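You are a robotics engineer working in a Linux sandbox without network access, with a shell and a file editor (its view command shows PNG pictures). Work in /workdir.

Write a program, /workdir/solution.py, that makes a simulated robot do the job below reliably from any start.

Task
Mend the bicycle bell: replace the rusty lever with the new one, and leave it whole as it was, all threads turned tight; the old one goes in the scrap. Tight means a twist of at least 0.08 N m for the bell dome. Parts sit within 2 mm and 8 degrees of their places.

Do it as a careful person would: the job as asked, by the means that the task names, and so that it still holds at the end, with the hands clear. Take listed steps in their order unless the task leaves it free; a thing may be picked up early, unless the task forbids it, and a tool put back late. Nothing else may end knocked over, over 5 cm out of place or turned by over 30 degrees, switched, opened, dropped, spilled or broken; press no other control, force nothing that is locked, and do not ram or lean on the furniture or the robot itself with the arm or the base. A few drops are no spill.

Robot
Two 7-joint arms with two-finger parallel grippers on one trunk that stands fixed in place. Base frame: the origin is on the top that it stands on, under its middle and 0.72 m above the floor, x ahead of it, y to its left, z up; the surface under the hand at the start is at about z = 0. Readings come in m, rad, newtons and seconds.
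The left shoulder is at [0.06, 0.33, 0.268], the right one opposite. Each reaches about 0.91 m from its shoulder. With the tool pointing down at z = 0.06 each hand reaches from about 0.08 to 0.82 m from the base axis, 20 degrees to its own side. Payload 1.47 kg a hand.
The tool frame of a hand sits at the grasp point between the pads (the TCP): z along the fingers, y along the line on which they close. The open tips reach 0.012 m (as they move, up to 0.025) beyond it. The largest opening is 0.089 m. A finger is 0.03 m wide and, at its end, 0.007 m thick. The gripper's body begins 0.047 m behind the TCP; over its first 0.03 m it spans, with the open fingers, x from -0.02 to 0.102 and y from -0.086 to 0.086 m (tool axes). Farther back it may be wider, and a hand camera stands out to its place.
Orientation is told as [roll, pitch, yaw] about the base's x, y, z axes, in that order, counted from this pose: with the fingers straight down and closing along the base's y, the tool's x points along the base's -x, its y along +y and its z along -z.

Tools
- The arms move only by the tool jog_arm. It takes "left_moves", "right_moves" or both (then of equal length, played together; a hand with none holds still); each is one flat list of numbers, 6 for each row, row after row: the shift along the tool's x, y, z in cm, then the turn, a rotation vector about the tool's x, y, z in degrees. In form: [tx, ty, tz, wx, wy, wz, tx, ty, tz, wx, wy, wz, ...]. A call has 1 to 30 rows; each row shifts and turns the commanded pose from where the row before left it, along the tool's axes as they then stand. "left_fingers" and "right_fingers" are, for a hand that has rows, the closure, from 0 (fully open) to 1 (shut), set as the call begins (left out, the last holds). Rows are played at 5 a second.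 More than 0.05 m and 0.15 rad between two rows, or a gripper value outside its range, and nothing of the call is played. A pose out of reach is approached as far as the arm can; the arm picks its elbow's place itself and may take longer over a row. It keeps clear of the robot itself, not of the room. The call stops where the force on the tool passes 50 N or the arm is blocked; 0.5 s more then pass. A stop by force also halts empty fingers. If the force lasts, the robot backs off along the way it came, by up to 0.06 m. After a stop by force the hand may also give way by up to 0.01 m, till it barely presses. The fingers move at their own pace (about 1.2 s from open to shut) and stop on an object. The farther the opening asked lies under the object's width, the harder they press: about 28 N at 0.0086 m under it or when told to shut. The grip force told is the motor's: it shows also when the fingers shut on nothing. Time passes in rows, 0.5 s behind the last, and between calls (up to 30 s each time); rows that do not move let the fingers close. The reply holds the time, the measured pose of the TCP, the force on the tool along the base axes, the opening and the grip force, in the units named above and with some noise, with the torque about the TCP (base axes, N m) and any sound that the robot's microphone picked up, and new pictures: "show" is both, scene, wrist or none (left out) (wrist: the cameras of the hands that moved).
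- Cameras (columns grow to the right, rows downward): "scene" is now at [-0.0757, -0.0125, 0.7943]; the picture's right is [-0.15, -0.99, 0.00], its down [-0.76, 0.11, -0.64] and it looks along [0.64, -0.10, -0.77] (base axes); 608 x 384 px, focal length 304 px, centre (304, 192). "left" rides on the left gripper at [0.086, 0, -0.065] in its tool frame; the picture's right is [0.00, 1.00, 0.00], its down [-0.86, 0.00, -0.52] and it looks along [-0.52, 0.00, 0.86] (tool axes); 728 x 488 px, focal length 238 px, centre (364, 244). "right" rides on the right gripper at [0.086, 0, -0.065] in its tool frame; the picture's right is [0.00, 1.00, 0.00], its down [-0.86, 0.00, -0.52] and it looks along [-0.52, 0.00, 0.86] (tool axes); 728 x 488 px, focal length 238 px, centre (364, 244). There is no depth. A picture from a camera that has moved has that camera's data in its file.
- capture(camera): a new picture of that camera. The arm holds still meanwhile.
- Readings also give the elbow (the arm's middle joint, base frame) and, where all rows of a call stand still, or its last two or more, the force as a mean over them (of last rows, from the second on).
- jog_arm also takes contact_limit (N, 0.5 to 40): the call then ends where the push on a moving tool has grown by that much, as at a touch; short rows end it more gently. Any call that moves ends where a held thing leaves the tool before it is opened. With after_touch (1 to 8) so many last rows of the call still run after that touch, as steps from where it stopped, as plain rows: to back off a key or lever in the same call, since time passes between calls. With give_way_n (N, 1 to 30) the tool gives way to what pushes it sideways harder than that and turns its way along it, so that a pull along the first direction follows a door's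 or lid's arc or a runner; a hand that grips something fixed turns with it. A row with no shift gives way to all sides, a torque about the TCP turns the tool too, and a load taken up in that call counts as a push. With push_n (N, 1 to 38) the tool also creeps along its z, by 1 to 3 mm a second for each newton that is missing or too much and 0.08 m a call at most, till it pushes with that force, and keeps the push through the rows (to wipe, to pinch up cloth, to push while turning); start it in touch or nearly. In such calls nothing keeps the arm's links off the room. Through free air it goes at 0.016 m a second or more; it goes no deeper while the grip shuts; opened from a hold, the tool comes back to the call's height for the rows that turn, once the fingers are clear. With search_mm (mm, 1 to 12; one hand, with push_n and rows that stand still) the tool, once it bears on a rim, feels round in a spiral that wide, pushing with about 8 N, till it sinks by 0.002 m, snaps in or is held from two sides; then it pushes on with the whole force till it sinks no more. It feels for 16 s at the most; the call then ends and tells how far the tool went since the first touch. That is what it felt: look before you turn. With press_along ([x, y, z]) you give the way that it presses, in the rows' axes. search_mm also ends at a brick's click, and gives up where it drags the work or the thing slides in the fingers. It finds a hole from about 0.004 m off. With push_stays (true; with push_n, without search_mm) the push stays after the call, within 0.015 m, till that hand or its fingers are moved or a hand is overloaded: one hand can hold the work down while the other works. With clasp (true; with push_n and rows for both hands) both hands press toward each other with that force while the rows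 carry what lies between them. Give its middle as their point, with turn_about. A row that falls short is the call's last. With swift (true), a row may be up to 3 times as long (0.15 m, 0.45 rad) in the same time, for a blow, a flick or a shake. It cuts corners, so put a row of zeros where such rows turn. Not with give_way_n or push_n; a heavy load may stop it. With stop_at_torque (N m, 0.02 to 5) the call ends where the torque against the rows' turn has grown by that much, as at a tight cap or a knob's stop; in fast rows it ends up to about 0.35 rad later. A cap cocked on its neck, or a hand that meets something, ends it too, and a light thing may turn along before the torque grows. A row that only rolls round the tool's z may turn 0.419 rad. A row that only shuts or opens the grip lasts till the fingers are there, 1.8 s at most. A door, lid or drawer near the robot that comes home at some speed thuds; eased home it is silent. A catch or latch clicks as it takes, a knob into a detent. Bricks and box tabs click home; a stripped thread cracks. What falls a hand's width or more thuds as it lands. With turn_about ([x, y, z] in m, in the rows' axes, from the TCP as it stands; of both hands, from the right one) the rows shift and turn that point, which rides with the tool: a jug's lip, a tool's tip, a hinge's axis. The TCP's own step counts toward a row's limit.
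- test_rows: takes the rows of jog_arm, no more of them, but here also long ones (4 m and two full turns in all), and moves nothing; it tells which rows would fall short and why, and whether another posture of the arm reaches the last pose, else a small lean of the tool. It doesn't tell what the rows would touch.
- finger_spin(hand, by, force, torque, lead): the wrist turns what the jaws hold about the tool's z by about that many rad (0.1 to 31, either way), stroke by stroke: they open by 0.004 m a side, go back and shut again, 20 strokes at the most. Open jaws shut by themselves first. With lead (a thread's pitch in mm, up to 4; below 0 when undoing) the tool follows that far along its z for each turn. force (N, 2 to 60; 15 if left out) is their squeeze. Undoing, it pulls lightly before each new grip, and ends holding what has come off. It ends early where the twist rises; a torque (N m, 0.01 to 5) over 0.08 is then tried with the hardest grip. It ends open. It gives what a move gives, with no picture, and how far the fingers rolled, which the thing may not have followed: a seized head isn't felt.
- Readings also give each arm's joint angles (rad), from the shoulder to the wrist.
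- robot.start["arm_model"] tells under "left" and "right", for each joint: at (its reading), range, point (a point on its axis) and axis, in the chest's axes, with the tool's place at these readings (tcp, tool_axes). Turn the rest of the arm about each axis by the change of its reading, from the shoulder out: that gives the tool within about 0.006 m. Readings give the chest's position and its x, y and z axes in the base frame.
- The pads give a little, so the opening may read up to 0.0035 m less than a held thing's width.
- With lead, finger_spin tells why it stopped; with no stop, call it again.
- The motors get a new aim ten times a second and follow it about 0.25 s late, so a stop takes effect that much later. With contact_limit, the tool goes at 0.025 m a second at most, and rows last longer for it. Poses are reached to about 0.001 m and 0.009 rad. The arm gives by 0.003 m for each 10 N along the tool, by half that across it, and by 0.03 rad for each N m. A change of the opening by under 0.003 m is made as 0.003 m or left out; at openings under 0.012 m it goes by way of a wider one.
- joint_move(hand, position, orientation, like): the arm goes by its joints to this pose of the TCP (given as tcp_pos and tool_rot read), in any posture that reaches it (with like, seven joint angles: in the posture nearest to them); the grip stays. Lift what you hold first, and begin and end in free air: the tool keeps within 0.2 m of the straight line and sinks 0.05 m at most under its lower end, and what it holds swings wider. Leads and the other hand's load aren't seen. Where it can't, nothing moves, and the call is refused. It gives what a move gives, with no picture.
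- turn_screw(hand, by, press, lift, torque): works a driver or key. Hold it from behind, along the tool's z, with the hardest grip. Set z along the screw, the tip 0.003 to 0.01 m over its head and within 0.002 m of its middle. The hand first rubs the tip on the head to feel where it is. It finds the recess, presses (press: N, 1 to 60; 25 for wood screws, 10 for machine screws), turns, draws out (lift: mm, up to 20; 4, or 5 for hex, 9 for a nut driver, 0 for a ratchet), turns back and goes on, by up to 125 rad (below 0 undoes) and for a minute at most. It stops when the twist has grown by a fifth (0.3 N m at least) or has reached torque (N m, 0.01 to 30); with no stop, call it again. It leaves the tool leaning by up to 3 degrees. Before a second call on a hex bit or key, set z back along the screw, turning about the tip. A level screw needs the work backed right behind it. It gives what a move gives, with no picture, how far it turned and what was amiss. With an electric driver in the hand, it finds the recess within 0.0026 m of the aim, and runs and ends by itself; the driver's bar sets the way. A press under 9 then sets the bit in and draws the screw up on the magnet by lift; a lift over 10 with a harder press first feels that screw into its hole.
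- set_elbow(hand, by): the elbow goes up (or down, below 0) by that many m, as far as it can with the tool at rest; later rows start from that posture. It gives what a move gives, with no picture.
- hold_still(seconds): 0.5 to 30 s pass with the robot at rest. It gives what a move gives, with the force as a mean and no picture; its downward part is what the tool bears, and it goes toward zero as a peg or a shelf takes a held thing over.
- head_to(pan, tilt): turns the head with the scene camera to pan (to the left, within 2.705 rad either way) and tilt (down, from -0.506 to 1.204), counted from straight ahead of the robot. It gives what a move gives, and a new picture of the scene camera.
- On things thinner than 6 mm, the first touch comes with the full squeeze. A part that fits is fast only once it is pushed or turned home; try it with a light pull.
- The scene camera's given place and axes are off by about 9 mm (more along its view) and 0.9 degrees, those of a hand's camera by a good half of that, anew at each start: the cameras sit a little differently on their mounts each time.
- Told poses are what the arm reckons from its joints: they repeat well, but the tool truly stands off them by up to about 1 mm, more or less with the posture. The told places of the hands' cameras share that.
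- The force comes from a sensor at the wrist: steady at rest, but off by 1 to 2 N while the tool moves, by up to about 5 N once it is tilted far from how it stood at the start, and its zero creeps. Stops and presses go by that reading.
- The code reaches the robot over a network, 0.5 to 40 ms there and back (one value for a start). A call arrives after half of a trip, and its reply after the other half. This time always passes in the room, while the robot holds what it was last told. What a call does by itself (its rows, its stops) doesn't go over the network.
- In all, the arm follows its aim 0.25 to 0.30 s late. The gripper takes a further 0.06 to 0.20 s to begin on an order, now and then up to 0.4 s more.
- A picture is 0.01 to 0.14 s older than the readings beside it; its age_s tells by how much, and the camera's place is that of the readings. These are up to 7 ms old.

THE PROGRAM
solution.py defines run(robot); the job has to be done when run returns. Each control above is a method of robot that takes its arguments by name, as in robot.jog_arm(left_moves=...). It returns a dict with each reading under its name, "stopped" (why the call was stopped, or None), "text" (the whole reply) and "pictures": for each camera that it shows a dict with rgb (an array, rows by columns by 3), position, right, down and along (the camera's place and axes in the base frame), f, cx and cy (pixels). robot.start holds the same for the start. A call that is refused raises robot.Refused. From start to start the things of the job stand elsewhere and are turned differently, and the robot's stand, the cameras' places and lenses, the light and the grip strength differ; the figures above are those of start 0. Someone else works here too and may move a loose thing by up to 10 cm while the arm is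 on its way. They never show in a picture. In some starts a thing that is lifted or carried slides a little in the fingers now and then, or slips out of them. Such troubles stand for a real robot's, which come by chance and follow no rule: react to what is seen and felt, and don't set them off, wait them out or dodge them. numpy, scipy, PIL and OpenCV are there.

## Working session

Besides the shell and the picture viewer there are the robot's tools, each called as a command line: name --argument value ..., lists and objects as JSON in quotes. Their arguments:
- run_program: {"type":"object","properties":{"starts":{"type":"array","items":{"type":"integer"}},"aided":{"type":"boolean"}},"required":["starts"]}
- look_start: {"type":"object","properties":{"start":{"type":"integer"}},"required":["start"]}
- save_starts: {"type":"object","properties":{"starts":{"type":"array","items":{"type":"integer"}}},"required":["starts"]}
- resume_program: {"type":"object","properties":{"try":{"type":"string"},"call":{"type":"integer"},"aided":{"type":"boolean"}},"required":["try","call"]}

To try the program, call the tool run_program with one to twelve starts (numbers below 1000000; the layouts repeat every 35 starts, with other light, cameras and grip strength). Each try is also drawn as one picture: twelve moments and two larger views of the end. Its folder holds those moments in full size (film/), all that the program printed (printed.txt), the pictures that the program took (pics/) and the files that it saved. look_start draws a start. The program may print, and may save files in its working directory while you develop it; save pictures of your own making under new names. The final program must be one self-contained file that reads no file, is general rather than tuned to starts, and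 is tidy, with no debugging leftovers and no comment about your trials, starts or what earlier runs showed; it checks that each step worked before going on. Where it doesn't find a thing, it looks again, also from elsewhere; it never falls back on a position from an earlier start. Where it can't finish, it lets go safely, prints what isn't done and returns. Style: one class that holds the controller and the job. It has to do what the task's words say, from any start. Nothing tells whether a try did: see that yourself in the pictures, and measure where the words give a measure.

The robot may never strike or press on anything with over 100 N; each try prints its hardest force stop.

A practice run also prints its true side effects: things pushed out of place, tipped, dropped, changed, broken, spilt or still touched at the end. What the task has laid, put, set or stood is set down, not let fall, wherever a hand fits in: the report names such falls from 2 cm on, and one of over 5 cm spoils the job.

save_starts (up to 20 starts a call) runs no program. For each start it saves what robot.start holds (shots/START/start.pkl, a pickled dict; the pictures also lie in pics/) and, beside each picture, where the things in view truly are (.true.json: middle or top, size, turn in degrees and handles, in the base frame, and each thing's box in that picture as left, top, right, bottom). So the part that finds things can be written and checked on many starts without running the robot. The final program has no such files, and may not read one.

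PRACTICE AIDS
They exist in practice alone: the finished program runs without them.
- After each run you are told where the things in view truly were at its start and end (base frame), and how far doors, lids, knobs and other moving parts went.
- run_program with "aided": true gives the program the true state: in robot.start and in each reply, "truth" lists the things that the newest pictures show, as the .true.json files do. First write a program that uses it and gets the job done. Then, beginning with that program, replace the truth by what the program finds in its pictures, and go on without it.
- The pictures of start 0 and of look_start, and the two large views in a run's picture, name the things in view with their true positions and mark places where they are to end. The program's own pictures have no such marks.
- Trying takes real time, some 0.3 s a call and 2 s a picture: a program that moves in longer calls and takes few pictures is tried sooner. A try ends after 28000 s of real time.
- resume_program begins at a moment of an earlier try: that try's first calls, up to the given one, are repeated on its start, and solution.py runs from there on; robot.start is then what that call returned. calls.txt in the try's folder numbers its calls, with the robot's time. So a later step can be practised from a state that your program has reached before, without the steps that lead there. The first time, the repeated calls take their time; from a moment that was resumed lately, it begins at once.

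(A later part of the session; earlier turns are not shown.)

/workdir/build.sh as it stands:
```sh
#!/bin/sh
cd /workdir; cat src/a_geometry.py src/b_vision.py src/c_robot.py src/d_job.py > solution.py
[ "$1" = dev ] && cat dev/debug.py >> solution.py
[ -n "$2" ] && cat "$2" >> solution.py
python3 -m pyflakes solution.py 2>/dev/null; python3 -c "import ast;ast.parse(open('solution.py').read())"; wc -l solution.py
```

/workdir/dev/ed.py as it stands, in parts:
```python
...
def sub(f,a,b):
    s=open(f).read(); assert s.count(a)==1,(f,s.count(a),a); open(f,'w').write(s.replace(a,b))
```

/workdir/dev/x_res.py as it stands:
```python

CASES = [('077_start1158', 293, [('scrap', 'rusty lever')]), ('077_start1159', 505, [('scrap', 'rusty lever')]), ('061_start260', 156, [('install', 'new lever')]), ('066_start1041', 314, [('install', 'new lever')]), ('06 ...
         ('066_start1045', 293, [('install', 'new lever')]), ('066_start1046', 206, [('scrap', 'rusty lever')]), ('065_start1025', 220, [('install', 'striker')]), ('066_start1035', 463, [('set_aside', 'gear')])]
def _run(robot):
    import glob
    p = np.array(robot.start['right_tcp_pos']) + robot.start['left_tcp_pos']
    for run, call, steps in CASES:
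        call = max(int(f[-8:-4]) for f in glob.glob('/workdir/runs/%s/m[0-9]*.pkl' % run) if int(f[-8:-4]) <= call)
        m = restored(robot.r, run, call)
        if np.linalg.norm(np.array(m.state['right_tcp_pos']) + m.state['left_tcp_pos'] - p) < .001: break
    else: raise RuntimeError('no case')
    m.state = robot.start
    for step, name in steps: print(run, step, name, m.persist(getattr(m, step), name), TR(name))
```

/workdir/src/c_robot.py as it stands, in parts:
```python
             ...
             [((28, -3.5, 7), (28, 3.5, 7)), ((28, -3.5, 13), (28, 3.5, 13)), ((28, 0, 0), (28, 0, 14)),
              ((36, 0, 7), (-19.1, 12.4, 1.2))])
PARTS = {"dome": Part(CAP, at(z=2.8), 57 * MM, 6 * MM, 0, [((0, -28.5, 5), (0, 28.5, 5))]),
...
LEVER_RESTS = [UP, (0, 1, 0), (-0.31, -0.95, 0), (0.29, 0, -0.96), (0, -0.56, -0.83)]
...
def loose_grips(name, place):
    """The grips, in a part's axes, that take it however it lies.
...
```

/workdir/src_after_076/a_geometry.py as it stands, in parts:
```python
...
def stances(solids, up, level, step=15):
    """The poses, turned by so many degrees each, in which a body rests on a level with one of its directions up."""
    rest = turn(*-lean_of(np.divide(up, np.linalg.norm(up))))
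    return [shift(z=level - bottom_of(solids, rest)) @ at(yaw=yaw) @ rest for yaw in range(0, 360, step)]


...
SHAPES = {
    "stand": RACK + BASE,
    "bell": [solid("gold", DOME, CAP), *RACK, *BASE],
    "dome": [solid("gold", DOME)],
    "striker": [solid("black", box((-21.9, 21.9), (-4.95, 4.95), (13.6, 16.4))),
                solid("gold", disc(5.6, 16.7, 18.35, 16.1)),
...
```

resume_program --try "077_start1158" --call 293 --aided true

```text
start 1158: the program ran to its end; ended at 2656 s after 1007 calls; force stops 0; side effects: none; picture: runs/080_start1158/film.png
truly, at the start (base frame, m): new lever middle [0.344, -0.134, 0.007], turned -54.0 degrees; bell dome middle [0.28, -0.3, 0.084], turned -90.0 degrees; rusty lever middle [0.252, -0.294, 0.073], turned -90.0 degrees; bikebell scrap top [0.29, -0.56, 0.004], turned -90.0 degrees; leaflet middle [0.573, -0.303, 0.133], turned -82.0 degrees; scrap middle [0.29, -0.56, 0.012], turned -90.0 degrees
truly, at the end (base frame, m): new lever middle [0.344, -0.134, 0.007], turned -54.0 degrees; striker middle [0.381, -0.4, 0.009], turned -12.0 degrees; bell dome middle [0.381, -0.299, 0.013], turned -90.0 degrees; rusty lever middle [0.277, -0.322, 0.063], turned -74.0 degrees; bikebell scrap top [0.29, -0.56, 0.004], turned -90.0 degrees; scrap middle [0.29, -0.56, 0.012], turned -90.0 degrees; leaflet middle [0.573, -0.303, 0.133], turned -82.0 degrees
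Mishap: the rusty lever cannot be got into the hand as is needed.
Mishap: the fingers did not get hold of the rusty lever.
Mishap: the fingers did not get hold of the rusty lever.
Mishap: the rusty lever cannot be got into the hand as is needed.
Mishap: the rusty lever cannot be got into the hand as is needed.
Mishap: the rusty lever cannot be got into the hand as is needed.
Mishap: the rusty lever cannot be got into the hand as is needed.
Mishap: the rusty lever cannot be got into the hand as is needed.
Mishap: the rusty lever cannot be got into the hand as is needed.
CRASH Cap('too many calls')
```

```bash
cd /workdir && python3 - <<'E'
exec(open('/workdir/dev/ed.py').read())
sub(R, """              ((36, 0, 7), (-19.1, 12.4, 1.2))])""", """              ((36, 0, 7), (-19.1, 12.4, 1.2)), ((0, 3.5, 0), (0, 3.5, 6.1)), ((0, -3.5, 0), (0, -3.5, 6.1))])""")
E
awk 'length>120' src/*.py; ./build.sh dev dev/x_res.py
python3 - <<'E'
import sys; sys.path.insert(0,'/workdir')
import importlib.util, numpy as np
src=''.join(open('/workdir/src/'+f).read() for f in ('a_geometry.py','b_vision.py','c_robot.py','d_job.py'))
exec(src)
for up in LEVER_RESTS:
    place=stances(SHAPES['new lever'],up,0,360)[0]
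    g=[x for _,x in zip(range(40),loose_grips('new lever',place))]
    print(up,[round(x.width*1000) for x in g])
E
```

```text
1889 solution.py
(0, 0, 1) [7, 7, 7, 7, 7, 7, 7, 7, 7, 7, 7, 7, 7, 7, 7, 7, 7, 7, 7, 7, 7, 7, 7, 7, 7, 7, 7, 7, 7, 7, 7, 7, 7, 7, 7, 7, 7, 7, 7, 7]
(0, 1, 0) [55, 55, 55, 55, 55, 55, 55, 55, 55, 55, 55, 55, 55, 55, 55, 55, 55, 55, 55, 55, 55, 6, 6, 6, 6, 6, 6, 14, 14, 55, 6, 6, 6, 6, 14, 14, 14, 14, 6, 6]
(-0.31, -0.95, 0) [57, 57, 57, 57, 57, 57, 57, 57, 57, 57, 57, 57, 57, 57, 6, 6, 6, 6, 14, 14, 6, 6, 6, 6, 6, 6, 14, 14, 14, 14, 6, 6, 6, 6, 6, 6, 6, 6, 6, 6]
(0.29, 0, -0.96) [7, 7, 7, 7, 7, 7, 7, 7, 7, 7, 7, 7, 7, 7, 7, 7, 7, 7, 7, 7, 7, 7, 7, 7, 7, 7, 7, 7, 7, 7, 7, 7, 7, 7, 7, 7, 7, 7, 7, 7]
(0, -0.56, -0.83) [57, 57, 57, 57, 57, 57, 57, 57, 57, 57, 57, 57, 57, 57, 57, 57, 57, 57, 57, 57, 57, 57, 57, 57, 57, 57, 57, 57, 57, 57, 57, 57, 57, 57, 49, 55, 49, 49, 55, 37]
```

resume_program --try "077_start1158" --call 293 --aided true

```text
start 1158: the program ran to its end; ended at 1306 s after 806 calls; force stops 0; side effects: none; picture: runs/081_start1158/film.png
truly, at the start (base frame, m): new lever middle [0.344, -0.134, 0.007], turned -54.0 degrees; bell dome middle [0.28, -0.3, 0.084], turned -90.0 degrees; rusty lever middle [0.252, -0.294, 0.073], turned -90.0 degrees; bikebell scrap top [0.29, -0.56, 0.004], turned -90.0 degrees; leaflet middle [0.573, -0.303, 0.133], turned -82.0 degrees; scrap middle [0.29, -0.56, 0.012], turned -90.0 degrees
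truly, at the end (base frame, m): new lever middle [0.344, -0.134, 0.007], turned -54.0 degrees; double gear middle [0.401, -0.2, 0.006], turned -71.0 degrees; striker middle [0.381, -0.4, 0.009], turned -12.0 degrees; bell dome middle [0.381, -0.299, 0.013], turned -90.0 degrees; rusty lever middle [0.294, -0.565, 0.011], turned -168.0 degrees; bikebell scrap top [0.29, -0.56, 0.004], turned -90.0 degrees; scrap middle [0.29, -0.56, 0.012], turned -90.0 degrees; leaflet middle [0.573, -0.303, 0.133], turned -82.0 degrees
Mishap: the rusty lever was not found.
Mishap: the rusty lever was not found.
Mishap: the rusty lever was not found.
077_start1158 scrap rusty lever True TRUE [0.294, -0.565, 0.011] y-168.0 t0
```

```bash
cd /workdir && grep -v " \. [rl] \|look v\| ~ " runs/081_start1158/log.txt | cut -c1-190 | awk 'NR>7' | head -48; echo ...;  grep -v " \. [rl] \|look v\| ~ " runs/081_start1158/log.txt | cut -c1-190 | tail -42
```

```text
 343  480.0    -> inspect False
 359  515.7     clues rusty lever TRUE [0.276, -0.322, 0.063] y-76.0 t90
 376  533.9     clues rusty lever TRUE [0.276, -0.322, 0.063] y-76.0 t90
 391  549.3     clues rusty lever TRUE [0.276, -0.322, 0.063] y-76.0 t90
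 405  565.0     clues rusty lever 0.19(239.1 -340.7 12.4 y-60.0 t34.0) TRUE [0.276, -0.322, 0.063] y-76.0 t90
 422  584.5     clues rusty lever TRUE [0.276, -0.322, 0.063] y-76.0 t90
 422  584.5   -> search False
 422  584.5  USE left
 438  607.2    fit stand v34 share 0.92 (280.6 -300.2 -0.5 y-89.7 t0.0) moved [0.2 0.9 -0.1 0.0 0.0 0.0] mount [2.7 5.7 -3.4 0.0 0.3 0.3] TRUE [0.381, -0.299, 0.013] y-90.0 t0
 438  607.2  SEARCH rusty lever
 442  607.2     clues rusty lever TRUE [0.276, -0.322, 0.063] y-76.0 t90
 442  607.2   INSPECT rusty lever
 458  607.2    -> inspect False
 458  607.2   INSPECT rusty lever
 474  607.2    -> inspect False
 486  622.6     clues rusty lever 0.25(476.5 -203.6 7.5 y-90.0 t16.8) 0.24(494.0 -129.7 7.5 y30.0 t16.8) TRUE [0.276, -0.322, 0.063] y-76.0 t90
 490  622.6     clues rusty lever TRUE [0.276, -0.322, 0.063] y-76.0 t90
 504  637.0     clues rusty lever 0.30(466.1 -133.2 7.5 y-150.0 t16.8) 0.21(496.8 -163.9 7.5 y-90.0 t16.8) TRUE [0.276, -0.322, 0.063] y-76.0 t90
 504  637.0   INSPECT rusty lever
 521  656.2      recognise [42, 43, 44, 45] 0.33 (474.1 -103.0 -0.4 y-118.6 t0.0)
 521  656.2    -> inspect False
 535  673.3     clues rusty lever 0.27(490.6 -130.2 7.5 y90.0 t16.8) TRUE [0.276, -0.322, 0.063] y-76.0 t90
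 545  685.3     clues rusty lever 0.26(468.8 -133.0 7.5 y-150.0 t16.8) TRUE [0.276, -0.322, 0.063] y-76.0 t90
 545  685.3   -> search False
 545  685.3  RECOVER rusty lever
 547  687.1   USE right
 551  695.1  SEARCH rusty lever
 568  713.1     clues rusty lever TRUE [0.276, -0.322, 0.063] y-76.0 t90
 568  713.1   INSPECT rusty lever
 584  729.2      recognise [56, 57, 58, 59] 0.53 (284.5 -329.4 71.9 y-76.2 t80.3)
 584  729.2    -> inspect False
 584  729.2   INSPECT rusty lever
 603  766.0      recognise [60, 61, 62, 63] 0.50 (284.8 -329.4 73.3 y-75.2 t69.5)
 603  766.0    -> inspect False
 619  797.4     clues rusty lever TRUE [0.276, -0.322, 0.063] y-76.0 t90
 636  815.8     clues rusty lever TRUE [0.276, -0.322, 0.063] y-76.0 t90
 651  831.0     clues rusty lever TRUE [0.276, -0.322, 0.063] y-76.0 t90
 665  846.6     clues rusty lever 0.18(224.4 -339.6 -0.4 y90.0 t0.0) TRUE [0.276, -0.322, 0.063] y-76.0 t90
 681  865.5     clues rusty lever TRUE [0.276, -0.322, 0.063] y-76.0 t90
 681  865.5   -> search False
 681  865.5  USE left
 697  887.4    fit stand v86 share 0.91 (280.4 -300.5 -0.4 y-89.7 t0.0) moved [0.5 0.7 -0.0 0.0 0.0 0.0] mount [2.7 6.0 -3.8 0.1 0.3 0.2] TRUE [0.381, -0.299, 0.013] y-90.0 t0
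 697  887.4  SEARCH rusty lever
 701  887.4     clues rusty lever TRUE [0.276, -0.322, 0.063] y-76.0 t90
 701  887.4   INSPECT rusty lever
 717  887.4    -> inspect False
 717  887.4   INSPECT rusty lever
 733  887.4    -> inspect False
...
 942 1144.3     clues rusty lever TRUE [0.276, -0.322, 0.063] y-76.0 t90
 942 1144.3   INSPECT rusty lever
 958 1144.3    -> inspect False
 958 1144.3   INSPECT rusty lever
 974 1144.3    -> inspect False
 986 1159.9     clues rusty lever 0.25(468.1 -132.9 7.5 y-150.0 t16.8) 0.25(477.0 -203.4 7.5 y-90.0 t16.8) TRUE [0.276, -0.322, 0.063] y-76.0 t90
 990 1159.9     clues rusty lever TRUE [0.276, -0.322, 0.063] y-76.0 t90
1004 1174.8     clues rusty lever 0.30(466.5 -133.7 7.5 y-150.0 t16.8) 0.24(510.7 -142.5 7.5 y-30.0 t16.8) TRUE [0.276, -0.322, 0.063] y-76.0 t90
1018 1189.4     clues rusty lever 0.30(251.8 -354.6 -0.4 y-30.0 t0.0) 0.25(490.6 -131.1 7.5 y90.0 t16.8) 0.24(262.5 -394.8 4.5 y90.0 t90.0) TRUE [0.276, -0.322, 0.063] y-76.0 t90
1027 1196.8     clues rusty lever 0.22(496.7 -129.7 7.5 y30.0 t16.8) TRUE [0.276, -0.322, 0.063] y-76.0 t90
1027 1196.8   -> search False
1027 1196.8  RECOVER rusty lever
1029 1198.8   USE right
1033 1206.9  SEARCH rusty lever
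1050 1224.9     clues rusty lever TRUE [0.276, -0.322, 0.063] y-76.0 t90
1050 1224.9   INSPECT rusty lever
1066 1241.0      recognise [152, 153, 154, 155] 0.72 (284.8 -329.4 69.8 y104.0 t89.2)
1066 1241.0    is at (284.8 -329.4 69.8 y104.0 t89.2) tilt 89 mid (276.0 -321.8 62.8 y0.0 t0.0) False TRUE [0.276, -0.322, 0.063] y-76.0 t90
1066 1241.0    -> inspect True
1066 1241.0   -> search True
1066 1241.0  SCRAP rusty lever
1066 1241.0   PICK rusty lever
1069 1268.4    CONFIRM rusty lever
1070 1268.4       fit rusty lever v156 share 0.85 (284.9 -329.3 69.8 y104.8 t89.2) moved [0.1 -0.0 -0.2 -0.0 -0.8 0.0]  TRUE [0.276, -0.322, 0.063] y-76.0 t90
1070 1268.4       fit rusty lever v156 share 0.84 (284.9 -329.3 69.8 y104.8 t89.2) moved [0.1 -0.0 -0.2 -0.0 -0.8 0.0]  TRUE [0.276, -0.322, 0.063] y-76.0 t90
1070 1268.4     -> confirm True
1070 1268.4    CLOSE_ON rusty lever
1074 1275.1    -> pick True
1074 1275.1   REACH_TRAY
1076 1278.3   CONFIRM tray
1077 1278.3      fit tray v157 share 0.94 (289.9 -558.7 -0.4 y90.2 t0.0) moved [4.7 1.1 0.0 0.0 0.0 -0.7]  TRUE [0.29, -0.56, 0.012] y-90.0 t0
1077 1278.3      fit tray v157 share 0.93 (289.9 -558.7 -0.4 y90.2 t0.0) moved [4.7 1.1 0.0 0.0 0.0 -0.7]  TRUE [0.29, -0.56, 0.012] y-90.0 t0
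1077 1278.3    -> confirm True
1080 1284.8   LET_GO
1081 1284.8      MOVED rusty lever [0.287, -0.558, 0.017] -118.0 91 -> [0.294, -0.565, 0.011] -168.0 0
1083 1288.1   SEARCH rusty lever
1083 1288.1    INSPECT rusty lever
1099 1306.1       recognise [158, 159, 160, 161] 0.94 (299.5 -574.5 3.6 y82.0 t0.0)
1099 1306.1     is at (299.5 -574.5 3.6 y82.0 t0.0) tilt 0 mid (293.3 -565.2 10.6 y0.0 t0.0) False TRUE [0.294, -0.565, 0.011] y-168.0 t0
1099 1306.1     -> inspect True
1099 1306.1    -> search True
1099 1306.1  END real 891 s cpu 185
```

resume_program --try "077_start1159" --call 503 --aided true

```text
start 1159: the program ran to its end; ended at 842 s after 68 calls; force stops 0; side effects: none; picture: runs/082_start1159/film.png
truly, at the start (base frame, m): new lever middle [0.282, -0.171, 0.007], turned -70.0 degrees; bell dome middle [0.28, -0.3, 0.084], turned -90.0 degrees; rusty lever middle [0.252, -0.294, 0.073], turned -90.0 degrees; bikebell scrap top [0.29, -0.56, 0.004], turned -90.0 degrees; leaflet middle [0.515, -0.215, 0.133], turned -92.0 degrees; scrap middle [0.29, -0.56, 0.012], turned -90.0 degrees
truly, at the end (base frame, m): new lever middle [0.282, -0.171, 0.007], turned -70.0 degrees; double gear middle [0.441, -0.499, 0.006], turned -115.0 degrees; striker middle [0.36, -0.1, 0.009], turned -143.0 degrees; bell dome middle [0.365, -0.439, 0.013], turned -49.0 degrees; rusty lever middle [0.288, -0.556, 0.011], turned 141.0 degrees; bikebell scrap top [0.29, -0.56, 0.004], turned -90.0 degrees; scrap middle [0.29, -0.56, 0.012], turned -90.0 degrees; leaflet middle [0.517, -0.214, 0.133], turned -91.0 degrees
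077_start1159 scrap rusty lever True TRUE [0.288, -0.556, 0.011] y141.0 t0
```

resume_program --try "061_start260" --call 156 --aided true

```text
start 260: the program ran to its end; ended at 274 s after 36 calls; force stops 0; side effects: none; picture: runs/083_start260/film.png
truly, at the start (base frame, m): new lever middle [0.247, -0.213, 0.007], turned -7.0 degrees; bell dome middle [0.28, -0.3, 0.084], turned -90.0 degrees; rusty lever middle [0.252, -0.294, 0.073], turned -90.0 degrees; bikebell scrap top [0.29, -0.56, 0.004], turned -90.0 degrees; leaflet middle [0.583, -0.386, 0.133], turned -103.0 degrees; scrap middle [0.29, -0.56, 0.012], turned -90.0 degrees
truly, at the end (base frame, m): new lever middle [0.252, -0.295, 0.073], turned -89.0 degrees; double gear middle [0.38, -0.2, 0.006], turned -67.0 degrees; bell dome middle [0.38, -0.3, 0.013], turned -90.0 degrees; rusty lever middle [0.289, -0.559, 0.011], turned -151.0 degrees; bikebell scrap top [0.29, -0.56, 0.004], turned -90.0 degrees; scrap middle [0.29, -0.56, 0.012], turned -90.0 degrees; leaflet middle [0.583, -0.386, 0.133], turned -103.0 degrees
061_start260 install new lever True TRUE [0.252, -0.295, 0.073] y-89.0 t0
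```

resume_program --try "066_start1045" --call 293 --aided true

```text
start 1045: the program ran to its end; ended at 593 s after 105 calls; force stops 0; side effects: none; picture: runs/084_start1045/film.png
truly, at the start (base frame, m): new lever middle [0.367, -0.168, 0.007], turned 162.0 degrees; bell dome middle [0.28, -0.3, 0.084], turned -90.0 degrees; rusty lever middle [0.252, -0.294, 0.073], turned -90.0 degrees; bikebell scrap top [0.29, -0.56, 0.004], turned -90.0 degrees; scrap middle [0.29, -0.56, 0.012], turned -90.0 degrees; leaflet middle [0.558, -0.267, 0.133], turned -76.0 degrees
truly, at the end (base frame, m): new lever middle [0.252, -0.294, 0.073], turned -89.0 degrees; double gear middle [0.281, -0.138, 0.006], turned -51.0 degrees; bell dome middle [0.359, -0.295, 0.013], turned -85.0 degrees; rusty lever middle [0.288, -0.559, 0.011], turned -151.0 degrees; bikebell scrap top [0.29, -0.56, 0.004], turned -90.0 degrees; scrap middle [0.29, -0.56, 0.012], turned -90.0 degrees; leaflet middle [0.558, -0.267, 0.133], turned -76.0 degrees
Mishap: the new lever slipped out of the fingers.
066_start1045 install new lever True TRUE [0.252, -0.294, 0.073] y-89.0 t0
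```

```bash
cd /workdir && cp -r src src_after_084 && ./build.sh dev dev/x_slip.py && cat dev/x_slip.py && python3 -c "print([(s,s%35) for s in range(1190,1225)])"
```

```text
1897 solution.py

# ---- dev: make the hand lose its load at some random moments
F = SimpleNamespace(rng=None, plan={}, count={})
_follow = BellMender.follow
def follow(self, path, opening):
    if F.rng is None:
        F.rng = np.random.default_rng(int(self.robot.start['pictures']['scene']['rgb'].astype('int64').sum()) + SEED)
        carries = [('dome', 0), ('striker', 0), ('gear', 0), ('rusty lever', 0), ('new lever', 0), ('gear', 1), ('striker', 1), ('dome', 1)]
        F.plan = {carries[i] for i in F.rng.choice(8, DROPS, replace=False)}; log('PLAN', F.plan)
    key = (self.load, int(self.load != 'new lever' and 'new lever' in self.seated))
    if self.load and key in F.plan:
        F.plan.discard(key); k = int(F.rng.integers(1, len(path))) if len(path) > 1 else 1
        _follow(self, path[:k], opening)
        name, self.load = self.load, None
        log('INJECT', name, P(self.tool() @ self.held)); print('INJECT', name)
        self.jog(self.rows(path[k:k + 2] or [self.tool()]), opening=self.grip.opening + .005)
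        self.stay(2); self.load = name
        self.stay(opening=self.grip.shut)
    _follow(self, path, opening)
BellMender.follow = follow
SEED, DROPS = 7, 3
[(1190, 0), (1191, 1), (1192, 2), (1193, 3), (1194, 4), (1195, 5), (1196, 6), (1197, 7), (1198, 8), (1199, 9), (1200, 10), (1201, 11), (1202, 12), (1203, 13), (1204, 14), (1205, 15), (1206, 16), (1207, 17), (1208, 18), (1209, 19), (1210, 20), (1211, 21), (1212, 22), (1213, 23), (1214, 24), (1215, 25), (1216, 26), (1217, 27), (1218, 28), (1219, 29), (1220, 30), (1221, 31), (1222, 32), (1223, 33), (1224, 34)]
```

run_program --starts '[1190,1191,1192,1193,1195,1196,1198,1200,1201,1216,1217,1219]' --aided true

```text
start 1190: the program ran to its end; ended at 908 s after 600 calls; force stops 0; side effects: none; picture: runs/085_start1190/film.png
truly, at the start (base frame, m): new lever middle [0.392, -0.171, 0.007], turned 112.0 degrees; bell dome middle [0.55, -0.07, 0.084], turned 0.0 degrees; rusty lever middle [0.544, -0.098, 0.073], turned 0.0 degrees; bikebell scrap top [0.81, -0.06, 0.004], turned 0.0 degrees; leaflet middle [0.628, 0.165, 0.133], turned 5.0 degrees
truly, at the end (base frame, m): new lever middle [0.544, -0.098, 0.073], turned -1.0 degrees; bell dome middle [0.55, -0.07, 0.084], turned 2.0 degrees; rusty lever middle [0.818, -0.064, 0.011], turned 178.0 degrees; bikebell scrap top [0.81, -0.06, 0.004], turned 0.0 degrees; leaflet middle [0.628, 0.165, 0.133], turned 5.0 degrees; scrap middle [0.81, -0.06, 0.012], turned 0.0 degrees
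INJECT rusty lever
Mishap: the rusty lever slipped out of the fingers.
INJECT gear
Mishap: the gear slipped out of the fingers.
INJECT dome
Mishap: the dome slipped out of the fingers.
The bell is mended and the rusty lever is in the scrap.

start 1191: the program ran to its end; ended at 792 s after 543 calls; force stops 0; side effects: none; picture: runs/085_start1191/film.png
truly, at the start (base frame, m): new lever middle [0.214, -0.209, 0.007], turned -155.0 degrees; bell dome middle [0.28, -0.3, 0.084], turned -90.0 degrees; rusty lever middle [0.252, -0.294, 0.073], turned -90.0 degrees; bikebell scrap top [0.29, -0.56, 0.004], turned -90.0 degrees; scrap middle [0.29, -0.56, 0.012], turned -90.0 degrees; leaflet middle [0.56, -0.322, 0.133], turned -75.0 degrees
truly, at the end (base frame, m): new lever middle [0.252, -0.294, 0.073], turned -89.0 degrees; bell dome middle [0.28, -0.3, 0.084], turned -86.0 degrees; rusty lever middle [0.289, -0.559, 0.011], turned -151.0 degrees; bikebell scrap top [0.29, -0.56, 0.004], turned -90.0 degrees; leaflet middle [0.56, -0.322, 0.133], turned -75.0 degrees; scrap middle [0.29, -0.56, 0.012], turned -90.0 degrees
INJECT striker
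Mishap: the striker slipped out of the fingers.
INJECT new lever
Mishap: the new lever slipped out of the fingers.
INJECT striker
Mishap: the striker slipped out of the fingers.
The bell is mended and the rusty lever is in the scrap.

start 1192: the program ran to its end; ended at 1402 s after 876 calls; force stops 0; side effects: none; picture: runs/085_start1192/film.png
truly, at the start (base frame, m): new lever middle [0.538, 0.09, 0.007], turned -49.0 degrees; bell dome middle [0.509, 0.269, 0.084], turned 45.0 degrees; rusty lever middle [0.525, 0.245, 0.073], turned 45.0 degrees; bikebell scrap top [0.686, 0.46, 0.004], turned 45.0 degrees; leaflet middle [0.365, 0.476, 0.133], turned 58.0 degrees
truly, at the end (base frame, m): new lever middle [0.485, 0.158, 0.011], turned -161.0 degrees; double gear middle [0.34, 0.16, 0.006], turned 21.0 degrees; striker middle [0.438, 0.139, 0.009], turned 31.0 degrees; bell dome middle [0.52, 0.4, 0.013], turned 62.0 degrees; bikebell scrap top [0.686, 0.46, 0.004], turned 45.0 degrees; leaflet middle [0.365, 0.476, 0.133], turned 58.0 degrees; scrap middle [0.686, 0.46, 0.012], turned 45.0 degrees
INJECT rusty lever
Mishap: the rusty lever slipped out of the fingers.
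INJECT new lever
Mishap: the new lever slipped out of the fingers.
Mishap: the fingers did not get hold of the new lever.
Mishap: the fingers did not get hold of the new lever.
Mishap: the fingers did not get hold of the new lever.
Mishap: the fingers did not get hold of the new lever.
Mishap: the fingers did not get hold of the new lever.
Mishap: the fingers did not get hold of the new lever.
Mishap: the fingers did not get hold of the new lever.
Mishap: the fingers did not get hold of the new lever.
Mishap: the fingers did not get hold of the new lever.
Mishap: the fingers did not get hold of the new lever.
Mishap: the fingers did not get hold of the new lever.
Mishap: the fingers did not get hold of the new lever.
Mishap: the new lever slipped out of the fingers.
Mishap: the fingers did not get hold of the new lever.
Not done: fit the new lever; fit the gear; fit the striker; screw the dome on tight; set the new lever straight

start 1193: the program ran to its end; ended at 1991 s after 1300 calls; force stops 0; side effects: bikebell striker is still touched; picture: runs/085_start1193/film.png
truly, at the start (base frame, m): new lever middle [0.344, -0.134, 0.007], turned -54.0 degrees; bell dome middle [0.28, -0.3, 0.084], turned -90.0 degrees; rusty lever middle [0.252, -0.294, 0.073], turned -90.0 degrees; bikebell scrap top [0.29, -0.56, 0.004], turned -90.0 degrees; scrap middle [0.29, -0.56, 0.012], turned -90.0 degrees; leaflet middle [0.573, -0.303, 0.133], turned -82.0 degrees
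truly, at the end (base frame, m): new lever middle [0.253, -0.294, 0.073], turned -90.0 degrees; double gear middle [0.277, -0.315, 0.072], turned -78.0 degrees; striker middle [0.382, -0.299, 0.009], turned 4.0 degrees; bell dome middle [0.214, -0.092, 0.013], turned 150.0 degrees; rusty lever middle [0.289, -0.56, 0.011], turned -151.0 degrees; bikebell scrap top [0.29, -0.56, 0.004], turned -90.0 degrees; leaflet middle [0.573, -0.303, 0.133], turned -82.0 degrees; scrap middle [0.29, -0.56, 0.012], turned -90.0 degrees
INJECT dome
Mishap: the dome slipped out of the fingers.
Mishap: the dome cannot be got into the hand as is needed.
Mishap: the dome cannot be got into the hand as is needed.
Mishap: the dome cannot be got into the hand as is needed.
INJECT striker
Mishap: the striker slipped out of the fingers.
INJECT gear
Mishap: the gear slipped out of the fingers.
CRASH Cap('too many calls')

start 1195: the program ran to its end; ended at 898 s after 573 calls; force stops 0; side effects: none; picture: runs/085_start1195/film.png
truly, at the start (base frame, m): new lever middle [0.559, -0.186, 0.007], turned 148.0 degrees; bell dome middle [0.55, -0.07, 0.084], turned 0.0 degrees; rusty lever middle [0.544, -0.098, 0.073], turned 0.0 degrees; bikebell scrap top [0.81, -0.06, 0.004], turned 0.0 degrees; leaflet middle [0.626, 0.211, 0.133], turned -14.0 degrees
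truly, at the end (base frame, m): new lever middle [0.543, -0.098, 0.073], turned -3.0 degrees; bell dome middle [0.55, -0.07, 0.084], turned 5.0 degrees; rusty lever middle [0.816, -0.062, 0.015], turned -84.0 degrees; bikebell scrap top [0.81, -0.063, 0.004], turned 0.0 degrees; leaflet middle [0.626, 0.211, 0.133], turned -14.0 degrees; scrap middle [0.81, -0.063, 0.012], turned 0.0 degrees
INJECT rusty lever
Mishap: the rusty lever slipped out of the fingers.
Mishap: the tray is not where it was.
INJECT new lever
Mishap: the new lever slipped out of the fingers.
INJECT gear
Mishap: the gear slipped out of the fingers.
The bell is mended and the rusty lever is in the scrap.

start 1196: the program ran to its end; ended at 804 s after 545 calls; force stops 0; side effects: none; picture: runs/085_start1196/film.png
truly, at the start (base frame, m): new lever middle [0.632, 0.147, 0.007], turned -18.0 degrees; bell dome middle [0.509, 0.269, 0.084], turned 45.0 degrees; rusty lever middle [0.525, 0.245, 0.073], turned 45.0 degrees; bikebell scrap top [0.686, 0.46, 0.004], turned 45.0 degrees; leaflet middle [0.368, 0.444, 0.133], turned 55.0 degrees; scrap middle [0.686, 0.46, 0.012], turned 45.0 degrees
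truly, at the end (base frame, m): new lever middle [0.524, 0.244, 0.073], turned 43.0 degrees; bell dome middle [0.509, 0.269, 0.084], turned 111.0 degrees; rusty lever middle [0.686, 0.461, 0.011], turned 70.0 degrees; bikebell scrap top [0.686, 0.46, 0.004], turned 45.0 degrees; leaflet middle [0.368, 0.444, 0.133], turned 55.0 degrees; scrap middle [0.686, 0.46, 0.012], turned 45.0 degrees
INJECT striker
Mishap: the striker slipped out of the fingers.
INJECT gear
Mishap: the gear slipped out of the fingers.
INJECT dome
Mishap: the dome slipped out of the fingers.
The bell is mended and the rusty lever is in the scrap.

start 1198: the program ran to its end; ended at 1553 s after 1300 calls; force stops 0; side effects: none; picture: runs/085_start1198/film.png
truly, at the start (base frame, m): new lever middle [0.186, -0.336, 0.007], turned 172.0 degrees; bell dome middle [0.28, -0.3, 0.084], turned -90.0 degrees; rusty lever middle [0.252, -0.294, 0.073], turned -90.0 degrees; bikebell scrap top [0.29, -0.56, 0.004], turned -90.0 degrees; leaflet middle [0.529, -0.359, 0.133], turned -88.0 degrees; scrap middle [0.29, -0.56, 0.012], turned -90.0 degrees
truly, at the end (base frame, m): new lever middle [0.186, -0.336, 0.007], turned 172.0 degrees; double gear middle [0.293, -0.297, 0.072], turned 153.0 degrees; striker middle [0.362, -0.4, 0.009], turned -113.0 degrees; bell dome middle [0.402, -0.323, 0.013], turned -108.0 degrees; rusty lever middle [0.252, -0.294, 0.073], turned -90.0 degrees; bikebell scrap top [0.29, -0.56, 0.004], turned -90.0 degrees; leaflet middle [0.901, -0.2, 0.133], turned 90.0 degrees
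INJECT dome
Mishap: the dome slipped out of the fingers.
INJECT gear
Mishap: the gear slipped out of the fingers.
Mishap: the gear was not found.
Mishap: the gear was not found.
CRASH Cap('too many calls')

start 1200: the program ran to its end; ended at 1777 s after 1300 calls; force stops 0; side effects: none; picture: runs/085_start1200/film.png
truly, at the start (base frame, m): new lever middle [0.522, 0.028, 0.007], turned -62.0 degrees; bell dome middle [0.55, -0.07, 0.084], turned 0.0 degrees; rusty lever middle [0.544, -0.098, 0.073], turned 0.0 degrees; bikebell scrap top [0.81, -0.06, 0.004], turned 0.0 degrees; leaflet middle [0.638, 0.235, 0.133], turned -7.0 degrees
truly, at the end (base frame, m): new lever middle [0.544, -0.098, 0.073], turned 0.0 degrees; double gear middle [0.541, -0.087, 0.078], turned -19.0 degrees; striker middle [0.641, -0.159, 0.009], turned -164.0 degrees; bell dome middle [0.539, -0.18, 0.013], turned -138.0 degrees; rusty lever middle [0.822, -0.045, 0.015], turned 30.0 degrees; bikebell scrap top [0.81, -0.06, 0.004], turned 0.0 degrees; leaflet middle [0.638, 0.235, 0.133], turned -7.0 degrees; scrap middle [0.81, -0.06, 0.012], turned 0.0 degrees
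INJECT striker
Mishap: the striker slipped out of the fingers.
INJECT rusty lever
Mishap: the rusty lever slipped out of the fingers.
INJECT gear
Mishap: the gear slipped out of the fingers.
Mishap: the gear was not found.
Mishap: the hand did not get to where it was sent.
CRASH Cap('too many calls')

start 1201: the program ran to its end; ended at 765 s after 514 calls; force stops 0; side effects: none; picture: runs/085_start1201/film.png
truly, at the start (base frame, m): new lever middle [0.165, -0.176, 0.007], turned 25.0 degrees; bell dome middle [0.28, -0.3, 0.084], turned -90.0 degrees; rusty lever middle [0.252, -0.294, 0.073], turned -90.0 degrees; bikebell scrap top [0.29, -0.56, 0.004], turned -90.0 degrees; scrap middle [0.29, -0.56, 0.012], turned -90.0 degrees; leaflet middle [0.548, -0.291, 0.133], turned -91.0 degrees
truly, at the end (base frame, m): new lever middle [0.252, -0.295, 0.073], turned -89.0 degrees; bell dome middle [0.28, -0.3, 0.084], turned -87.0 degrees; rusty lever middle [0.288, -0.56, 0.011], turned -151.0 degrees; bikebell scrap top [0.29, -0.56, 0.004], turned -90.0 degrees; leaflet middle [0.548, -0.291, 0.133], turned -91.0 degrees; scrap middle [0.29, -0.56, 0.012], turned -90.0 degrees
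INJECT striker
Mishap: the striker slipped out of the fingers.
INJECT gear
Mishap: the gear slipped out of the fingers.
INJECT gear
Mishap: the gear slipped out of the fingers.
The bell is mended and the rusty lever is in the scrap.

start 1216: the program ran to its end; ended at 915 s after 589 calls; force stops 0; side effects: none; picture: runs/085_start1216/film.png
truly, at the start (base frame, m): new lever middle [0.588, 0.032, 0.007], turned 127.0 degrees; bell dome middle [0.45, -0.07, 0.084], turned 0.0 degrees; rusty lever middle [0.444, -0.098, 0.073], turned 0.0 degrees; bikebell scrap top [0.71, -0.06, 0.004], turned 0.0 degrees; leaflet middle [0.574, 0.243, 0.133], turned -9.0 degrees
truly, at the end (base frame, m): new lever middle [0.444, -0.098, 0.073], turned -1.0 degrees; bell dome middle [0.45, -0.07, 0.084], turned -43.0 degrees; rusty lever middle [0.698, -0.045, 0.015], turned -43.0 degrees; bikebell scrap top [0.71, -0.06, 0.004], turned 0.0 degrees; scrap middle [0.71, -0.06, 0.012], turned 0.0 degrees; leaflet middle [0.35, 0.551, 0.133], turned 180.0 degrees; leaflet middle [0.574, 0.243, 0.133], turned -9.0 degrees
INJECT striker
Mishap: the striker slipped out of the fingers.
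INJECT rusty lever
Mishap: the rusty lever slipped out of the fingers.
INJECT dome
Mishap: the dome slipped out of the fingers.
Mishap: the dome does not come away.
The bell is mended and the rusty lever is in the scrap.

start 1217: the program ran to its end; ended at 1088 s after 709 calls; force stops 0; side effects: none; picture: runs/085_start1217/film.png
truly, at the start (base frame, m): new lever middle [0.551, -0.063, 0.007], turned 119.0 degrees; bell dome middle [0.438, 0.127, 0.084], turned 45.0 degrees; rusty lever middle [0.454, 0.104, 0.073], turned 45.0 degrees; bikebell scrap top [0.615, 0.318, 0.004], turned 45.0 degrees; leaflet middle [0.212, 0.237, 0.133], turned 43.0 degrees
truly, at the end (base frame, m): new lever middle [0.454, 0.103, 0.073], turned 45.0 degrees; bell dome middle [0.438, 0.127, 0.084], turned 46.0 degrees; rusty lever middle [0.615, 0.318, 0.011], turned 76.0 degrees; bikebell scrap top [0.615, 0.318, 0.004], turned 45.0 degrees; leaflet middle [0.226, 0.227, 0.133], turned 45.0 degrees; scrap middle [0.615, 0.318, 0.012], turned 45.0 degrees
INJECT striker
Mishap: the striker slipped out of the fingers.
INJECT gear
Mishap: the gear slipped out of the fingers.
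Mishap: the new lever does not go onto its pin.
INJECT striker
Mishap: the striker slipped out of the fingers.
Mishap: the dome is not where it was.
The bell is mended and the rusty lever is in the scrap.

start 1219: the program ran to its end; ended at 1133 s after 765 calls; force stops 0; side effects: none; picture: runs/085_start1219/film.png
truly, at the start (base frame, m): new lever middle [0.155, -0.147, 0.007], turned 87.0 degrees; bell dome middle [0.28, -0.3, 0.084], turned -90.0 degrees; bikebell scrap top [0.29, -0.56, 0.004], turned -90.0 degrees; leaflet middle [0.559, -0.38, 0.133], turned -105.0 degrees; scrap middle [0.29, -0.56, 0.012], turned -90.0 degrees
truly, at the end (base frame, m): new lever middle [0.252, -0.294, 0.073], turned -90.0 degrees; bell dome middle [0.28, -0.3, 0.084], turned -88.0 degrees; rusty lever middle [0.288, -0.559, 0.011], turned -151.0 degrees; bikebell scrap top [0.29, -0.56, 0.004], turned -90.0 degrees; leaflet middle [0.559, -0.38, 0.133], turned -105.0 degrees; scrap middle [0.29, -0.56, 0.012], turned -90.0 degrees
INJECT striker
Mishap: the striker slipped out of the fingers.
INJECT gear
Mishap: the gear slipped out of the fingers.
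Mishap: the gear slipped out of the fingers.
INJECT new lever
Mishap: the new lever slipped out of the fingers.
Mishap: the dome has slid in the fingers.
The bell is mended and the rusty lever is in the scrap.
```

```bash
cd /workdir; cat dev/hl.sh dev/lg.sh; grep -n "INJECT\|RAISE\|MOVED\|is at" runs/085_start1192/log.txt | grep -v "RAISE \(pick\|take\|fetch\|bring\|install\|follow\|go\|jog\)" | cut -c1-190 | sed -n 1,70p
```

```text
#!/bin/sh
# hl.sh RUNDIR FROM TO [WIDTH] : high-level log (search / righting)
awk -v a=$2 -v b=$3 '$1>=a && $1<=b' /workdir/runs/$1/log.txt | grep -E "INJECT|RAISE|clues|recognise|is at|FETCH|slid by|LITTER|MOVED|CRASH|END|grip is|set with" | grep -v "MOVED leaflet.*-135\|RAISE \(take\|set_aside\|install\|scrap\|screw_down\|lay_down\|pick\|fetch\) " | sed -E "s/  */ /g; s/^ ?([0-9]+) [0-9.]+/\1/; s/\.[0-9]\b//g; s/, /,/g" | cut -c1-${4:-150}
#!/bin/sh
# lg.sh RUNDIR FROM TO [WIDTH] : condensed log
awk -v a=$2 -v b=$3 '$1>=a && $1<=b' /workdir/runs/$1/log.txt | grep -v 'MOVED leaflet.*-135' | sed -E "s/right joints allow[^]]*\]//; s/  */ /g; s/(right|left)_fingers/f/; s/contact_limit/cl/; s/stop_at_torque/sat/; s/ jog_a//; s/'//g; s/stopped in row/STOP/; s/\((right|left) hand\)//; s/: F changed by as much.*got//; s/ el -?[0-9]+ / /; s/\[ /[/; s/ \]/]/" | cut -c1-${4:-170}
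258: 147  214.6    INJECT rusty lever (576.8 309.2 100.9 y-84.5 t0.1)
259: 148  214.6      MOVED rusty lever [0.584, 0.301, 0.108] 25.0 0 -> [0.677, 0.294, 0.011] 177.0 90
263: 150  217.8    RAISE reach_tray the rusty lever slipped out of the fingers
264: 150  217.8   RAISE scrap the rusty lever slipped out of the fingers
299: 186  263.1    is at (668.1 301.6 4.6 y-3.4 t90.0) tilt 90 mid (676.5 294.1 11.7 y0.0 t0.0) False TRUE [0.677, 0.294, 0.011] y177.0 t90
329: 202  293.9      MOVED rusty lever [0.687, 0.455, 0.024] -168.0 90 -> [0.683, 0.454, 0.015] -169.0 90
349: 221  317.4     is at (672.1 460.0 8.7 y11.4 t90.0) tilt 90 mid (681.7 458.5 15.7 y0.0 t0.0) False TRUE [0.683, 0.454, 0.015] y-169.0 t90
386: 233  348.7   INJECT new lever (540.1 174.3 100.3 y-118.6 t0.4)
387: 234  348.7     MOVED new lever [0.542, 0.163, 0.108] -9.0 0 -> [0.587, 0.163, 0.005] -170.0 156
389: 235  349.6     MOVED new lever [0.587, 0.163, 0.005] -170.0 156 -> [0.585, 0.161, 0.004] -174.0 143
426: 271  394.8    is at (581.7 170.2 12.5 y120.8 t34.0) tilt 146 mid (584.9 160.3 7.5 y0.0 t0.0) False TRUE [0.585, 0.161, 0.004] y-174.0 t143
447: 282  422.1         MOVED new lever [0.585, 0.161, 0.004] -174.0 143 -> [0.587, 0.165, 0.004] -163.0 145
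472: 293  448.3         MOVED new lever [0.541, 0.16, 0.016] 18.0 105 -> [0.54, 0.159, 0.011] -12.0 90
492: 312  471.0      is at (547.6 150.6 4.7 y167.8 t90.0) tilt 90 mid (539.7 159.1 11.7 y0.0 t0.0) False TRUE [0.54, 0.159, 0.011] y-12.0 t90
507: 319  486.0         MOVED new lever [0.54, 0.159, 0.011] -12.0 90 -> [0.541, 0.145, 0.011] -39.0 90
509: 319  487.3       RAISE close_on the fingers did not get hold of the new lever
537: 341  519.0    is at (543.4 134.0 4.7 y141.2 t90.0) tilt 90 mid (538.0 144.4 11.7 y0.0 t0.0) False TRUE [0.541, 0.145, 0.011] y-39.0 t90
554: 348  535.6         MOVED new lever [0.541, 0.145, 0.011] -39.0 90 -> [0.537, 0.134, 0.011] -60.0 90
556: 348  537.0       RAISE close_on the fingers did not get hold of the new lever
584: 370  568.1    is at (535.5 123.1 4.7 y120.4 t90.0) tilt 90 mid (532.6 133.6 11.7 y0.0 t0.0) False TRUE [0.537, 0.134, 0.011] y-60.0 t90
596: 377  592.1        MOVED new lever [0.537, 0.134, 0.011] -60.0 90 -> [0.536, 0.136, 0.013] -60.0 90
598: 378  594.2        MOVED new lever [0.536, 0.136, 0.013] -60.0 90 -> [0.535, 0.145, 0.011] -58.0 90
622: 396  616.2      is at (533.6 133.3 4.7 y121.5 t90.0) tilt 90 mid (530.6 143.9 11.7 y0.0 t0.0) False TRUE [0.535, 0.145, 0.011] y-58.0 t90
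638: 404  633.6         MOVED new lever [0.535, 0.145, 0.011] -58.0 90 -> [0.529, 0.134, 0.011] -79.0 90
640: 404  635.5       RAISE close_on the fingers did not get hold of the new lever
668: 426  666.1    is at (524.1 123.6 4.7 y101.5 t90.0) tilt 90 mid (525.5 133.1 11.7 y0.0 t0.0) False TRUE [0.529, 0.134, 0.011] y-79.0 t90
686: 434  683.7         MOVED new lever [0.529, 0.134, 0.011] -79.0 90 -> [0.524, 0.127, 0.011] -89.0 90
688: 434  685.0       RAISE close_on the fingers did not get hold of the new lever
715: 455  714.4    is at (517.5 118.3 4.7 y91.2 t90.0) tilt 90 mid (524.0 126.8 11.7 y0.0 t0.0) False TRUE [0.524, 0.127, 0.011] y-89.0 t90
727: 462  737.9        MOVED new lever [0.524, 0.127, 0.011] -89.0 90 -> [0.525, 0.13, 0.013] -90.0 90
729: 463  740.0        MOVED new lever [0.525, 0.13, 0.013] -90.0 90 -> [0.531, 0.157, 0.011] -85.0 90
754: 482  763.1      is at (525.0 147.2 4.7 y94.8 t90.0) tilt 90 mid (529.7 156.2 11.7 y0.0 t0.0) False TRUE [0.531, 0.157, 0.011] y-85.0 t90
770: 490  780.8         MOVED new lever [0.531, 0.157, 0.011] -85.0 90 -> [0.521, 0.152, 0.011] -106.0 90
772: 490  782.1       RAISE close_on the fingers did not get hold of the new lever
799: 511  811.1    is at (512.2 144.7 4.7 y74.5 t90.0) tilt 90 mid (521.1 152.4 11.7 y0.0 t0.0) False TRUE [0.521, 0.152, 0.011] y-106.0 t90
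817: 519  829.5         MOVED new lever [0.521, 0.152, 0.011] -106.0 90 -> [0.508, 0.151, 0.011] -131.0 90
819: 519  830.6       RAISE close_on the fingers did not get hold of the new lever
846: 540  859.5    is at (497.0 149.3 4.7 y49.4 t90.0) tilt 90 mid (507.4 154.5 11.7 y0.0 t0.0) False TRUE [0.508, 0.151, 0.011] y-131.0 t90
859: 548  884.4        MOVED new lever [0.507, 0.151, 0.013] -131.0 90 -> [0.504, 0.148, 0.011] -137.0 90
872: 554  893.5        MOVED new lever [0.504, 0.148, 0.011] -137.0 90 -> [0.503, 0.146, 0.013] -137.0 90
874: 555  895.7        MOVED new lever [0.503, 0.146, 0.013] -137.0 90 -> [0.501, 0.143, 0.011] -144.0 90
896: 565  911.2         MOVED new lever [0.501, 0.143, 0.011] -144.0 90 -> [0.493, 0.148, 0.011] -162.0 90
898: 565  912.5       RAISE close_on the fingers did not get hold of the new lever
925: 586  940.9    is at (481.5 152.5 4.7 y18.1 t90.0) tilt 90 mid (491.6 153.8 11.7 y0.0 t0.0) False TRUE [0.493, 0.148, 0.011] y-162.0 t90
981: 619  989.8      is at (531.1 152.9 4.4 y70.7 t89.4) tilt 89 mid (540.2 160.3 11.5 y0.0 t0.0) False TRUE [0.541, 0.159, 0.011] y-109.0 t90
990: 625 1005.5        MOVED new lever [0.542, 0.16, 0.013] -110.0 90 -> [0.549, 0.174, 0.011] -104.0 90
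1015: 644 1028.7      is at (540.3 167.4 4.7 y75.6 t90.0) tilt 90 mid (549.0 175.1 11.7 y0.0 t0.0) False TRUE [0.549, 0.174, 0.011] y-104.0 t90
1031: 652 1047.1         MOVED new lever [0.549, 0.174, 0.011] -104.0 90 -> [0.539, 0.172, 0.011] -123.0 90
1033: 652 1048.4       RAISE close_on the fingers did not get hold of the new lever
1059: 672 1076.1    is at (527.9 168.5 4.7 y56.6 t90.0) tilt 90 mid (538.1 174.6 11.7 y0.0 t0.0) False TRUE [0.539, 0.172, 0.011] y-123.0 t90
1077: 680 1093.6         MOVED new lever [0.539, 0.172, 0.011] -123.0 90 -> [0.526, 0.176, 0.011] -150.0 90
1079: 680 1095.0       RAISE close_on the fingers did not get hold of the new lever
1106: 701 1123.7    is at (514.1 178.2 4.7 y29.5 t90.0) tilt 90 mid (524.6 181.0 11.7 y0.0 t0.0) False TRUE [0.526, 0.176, 0.011] y-150.0 t90
1124: 709 1142.3         MOVED new lever [0.526, 0.176, 0.011] -150.0 90 -> [0.515, 0.19, 0.011] 174.0 90
1126: 709 1143.6       RAISE close_on the fingers did not get hold of the new lever
1152: 729 1170.7    is at (506.2 197.8 4.7 y-5.6 t90.0) tilt 90 mid (514.5 190.1 11.7 y0.0 t0.0) False TRUE [0.515, 0.19, 0.011] y174.0 t90
1208: 762 1219.9      is at (530.8 151.8 4.7 y70.8 t90.0) tilt 90 mid (540.0 159.2 11.7 y0.0 t0.0) False TRUE [0.541, 0.158, 0.011] y-109.0 t90
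1224: 770 1235.8         MOVED new lever [0.541, 0.158, 0.011] -109.0 90 -> [0.529, 0.157, 0.011] -131.0 90
1226: 770 1237.2       RAISE close_on the fingers did not get hold of the new lever
1253: 791 1265.4    is at (517.2 154.9 4.7 y49.1 t90.0) tilt 90 mid (527.6 160.1 11.7 y0.0 t0.0) False TRUE [0.529, 0.157, 0.011] y-131.0 t90
1271: 799 1283.1         MOVED new lever [0.529, 0.157, 0.011] -131.0 90 -> [0.517, 0.161, 0.011] -154.0 90
1273: 799 1284.5       RAISE close_on the fingers did not get hold of the new lever
1299: 819 1311.7    is at (505.2 163.5 4.7 y26.1 t90.0) tilt 90 mid (515.6 165.8 11.7 y0.0 t0.0) False TRUE [0.517, 0.161, 0.011] y-154.0 t90
1324: 831 1338.2       RAISE reach_spot the new lever slipped out of the fingers
1325: 831 1338.2      RAISE lay_down the new lever slipped out of the fingers
1362: 866 1380.6    is at (487.1 148.7 4.7 y48.7 t90.0) tilt 90 mid (497.6 153.8 11.7 y0.0 t0.0) False TRUE [0.498, 0.151, 0.011] y-131.0 t90
1380: 874 1396.8         MOVED new lever [0.498, 0.151, 0.011] -131.0 90 -> [0.485, 0.158, 0.011] -161.0 90
1381: 874 1396.8         MOVED striker [0.44, 0.14, 0.009] 27.0 0 -> [0.438, 0.14, 0.009] 31.0 1
1383: 874 1397.9       RAISE close_on the fingers did not get hold of the new lever
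```

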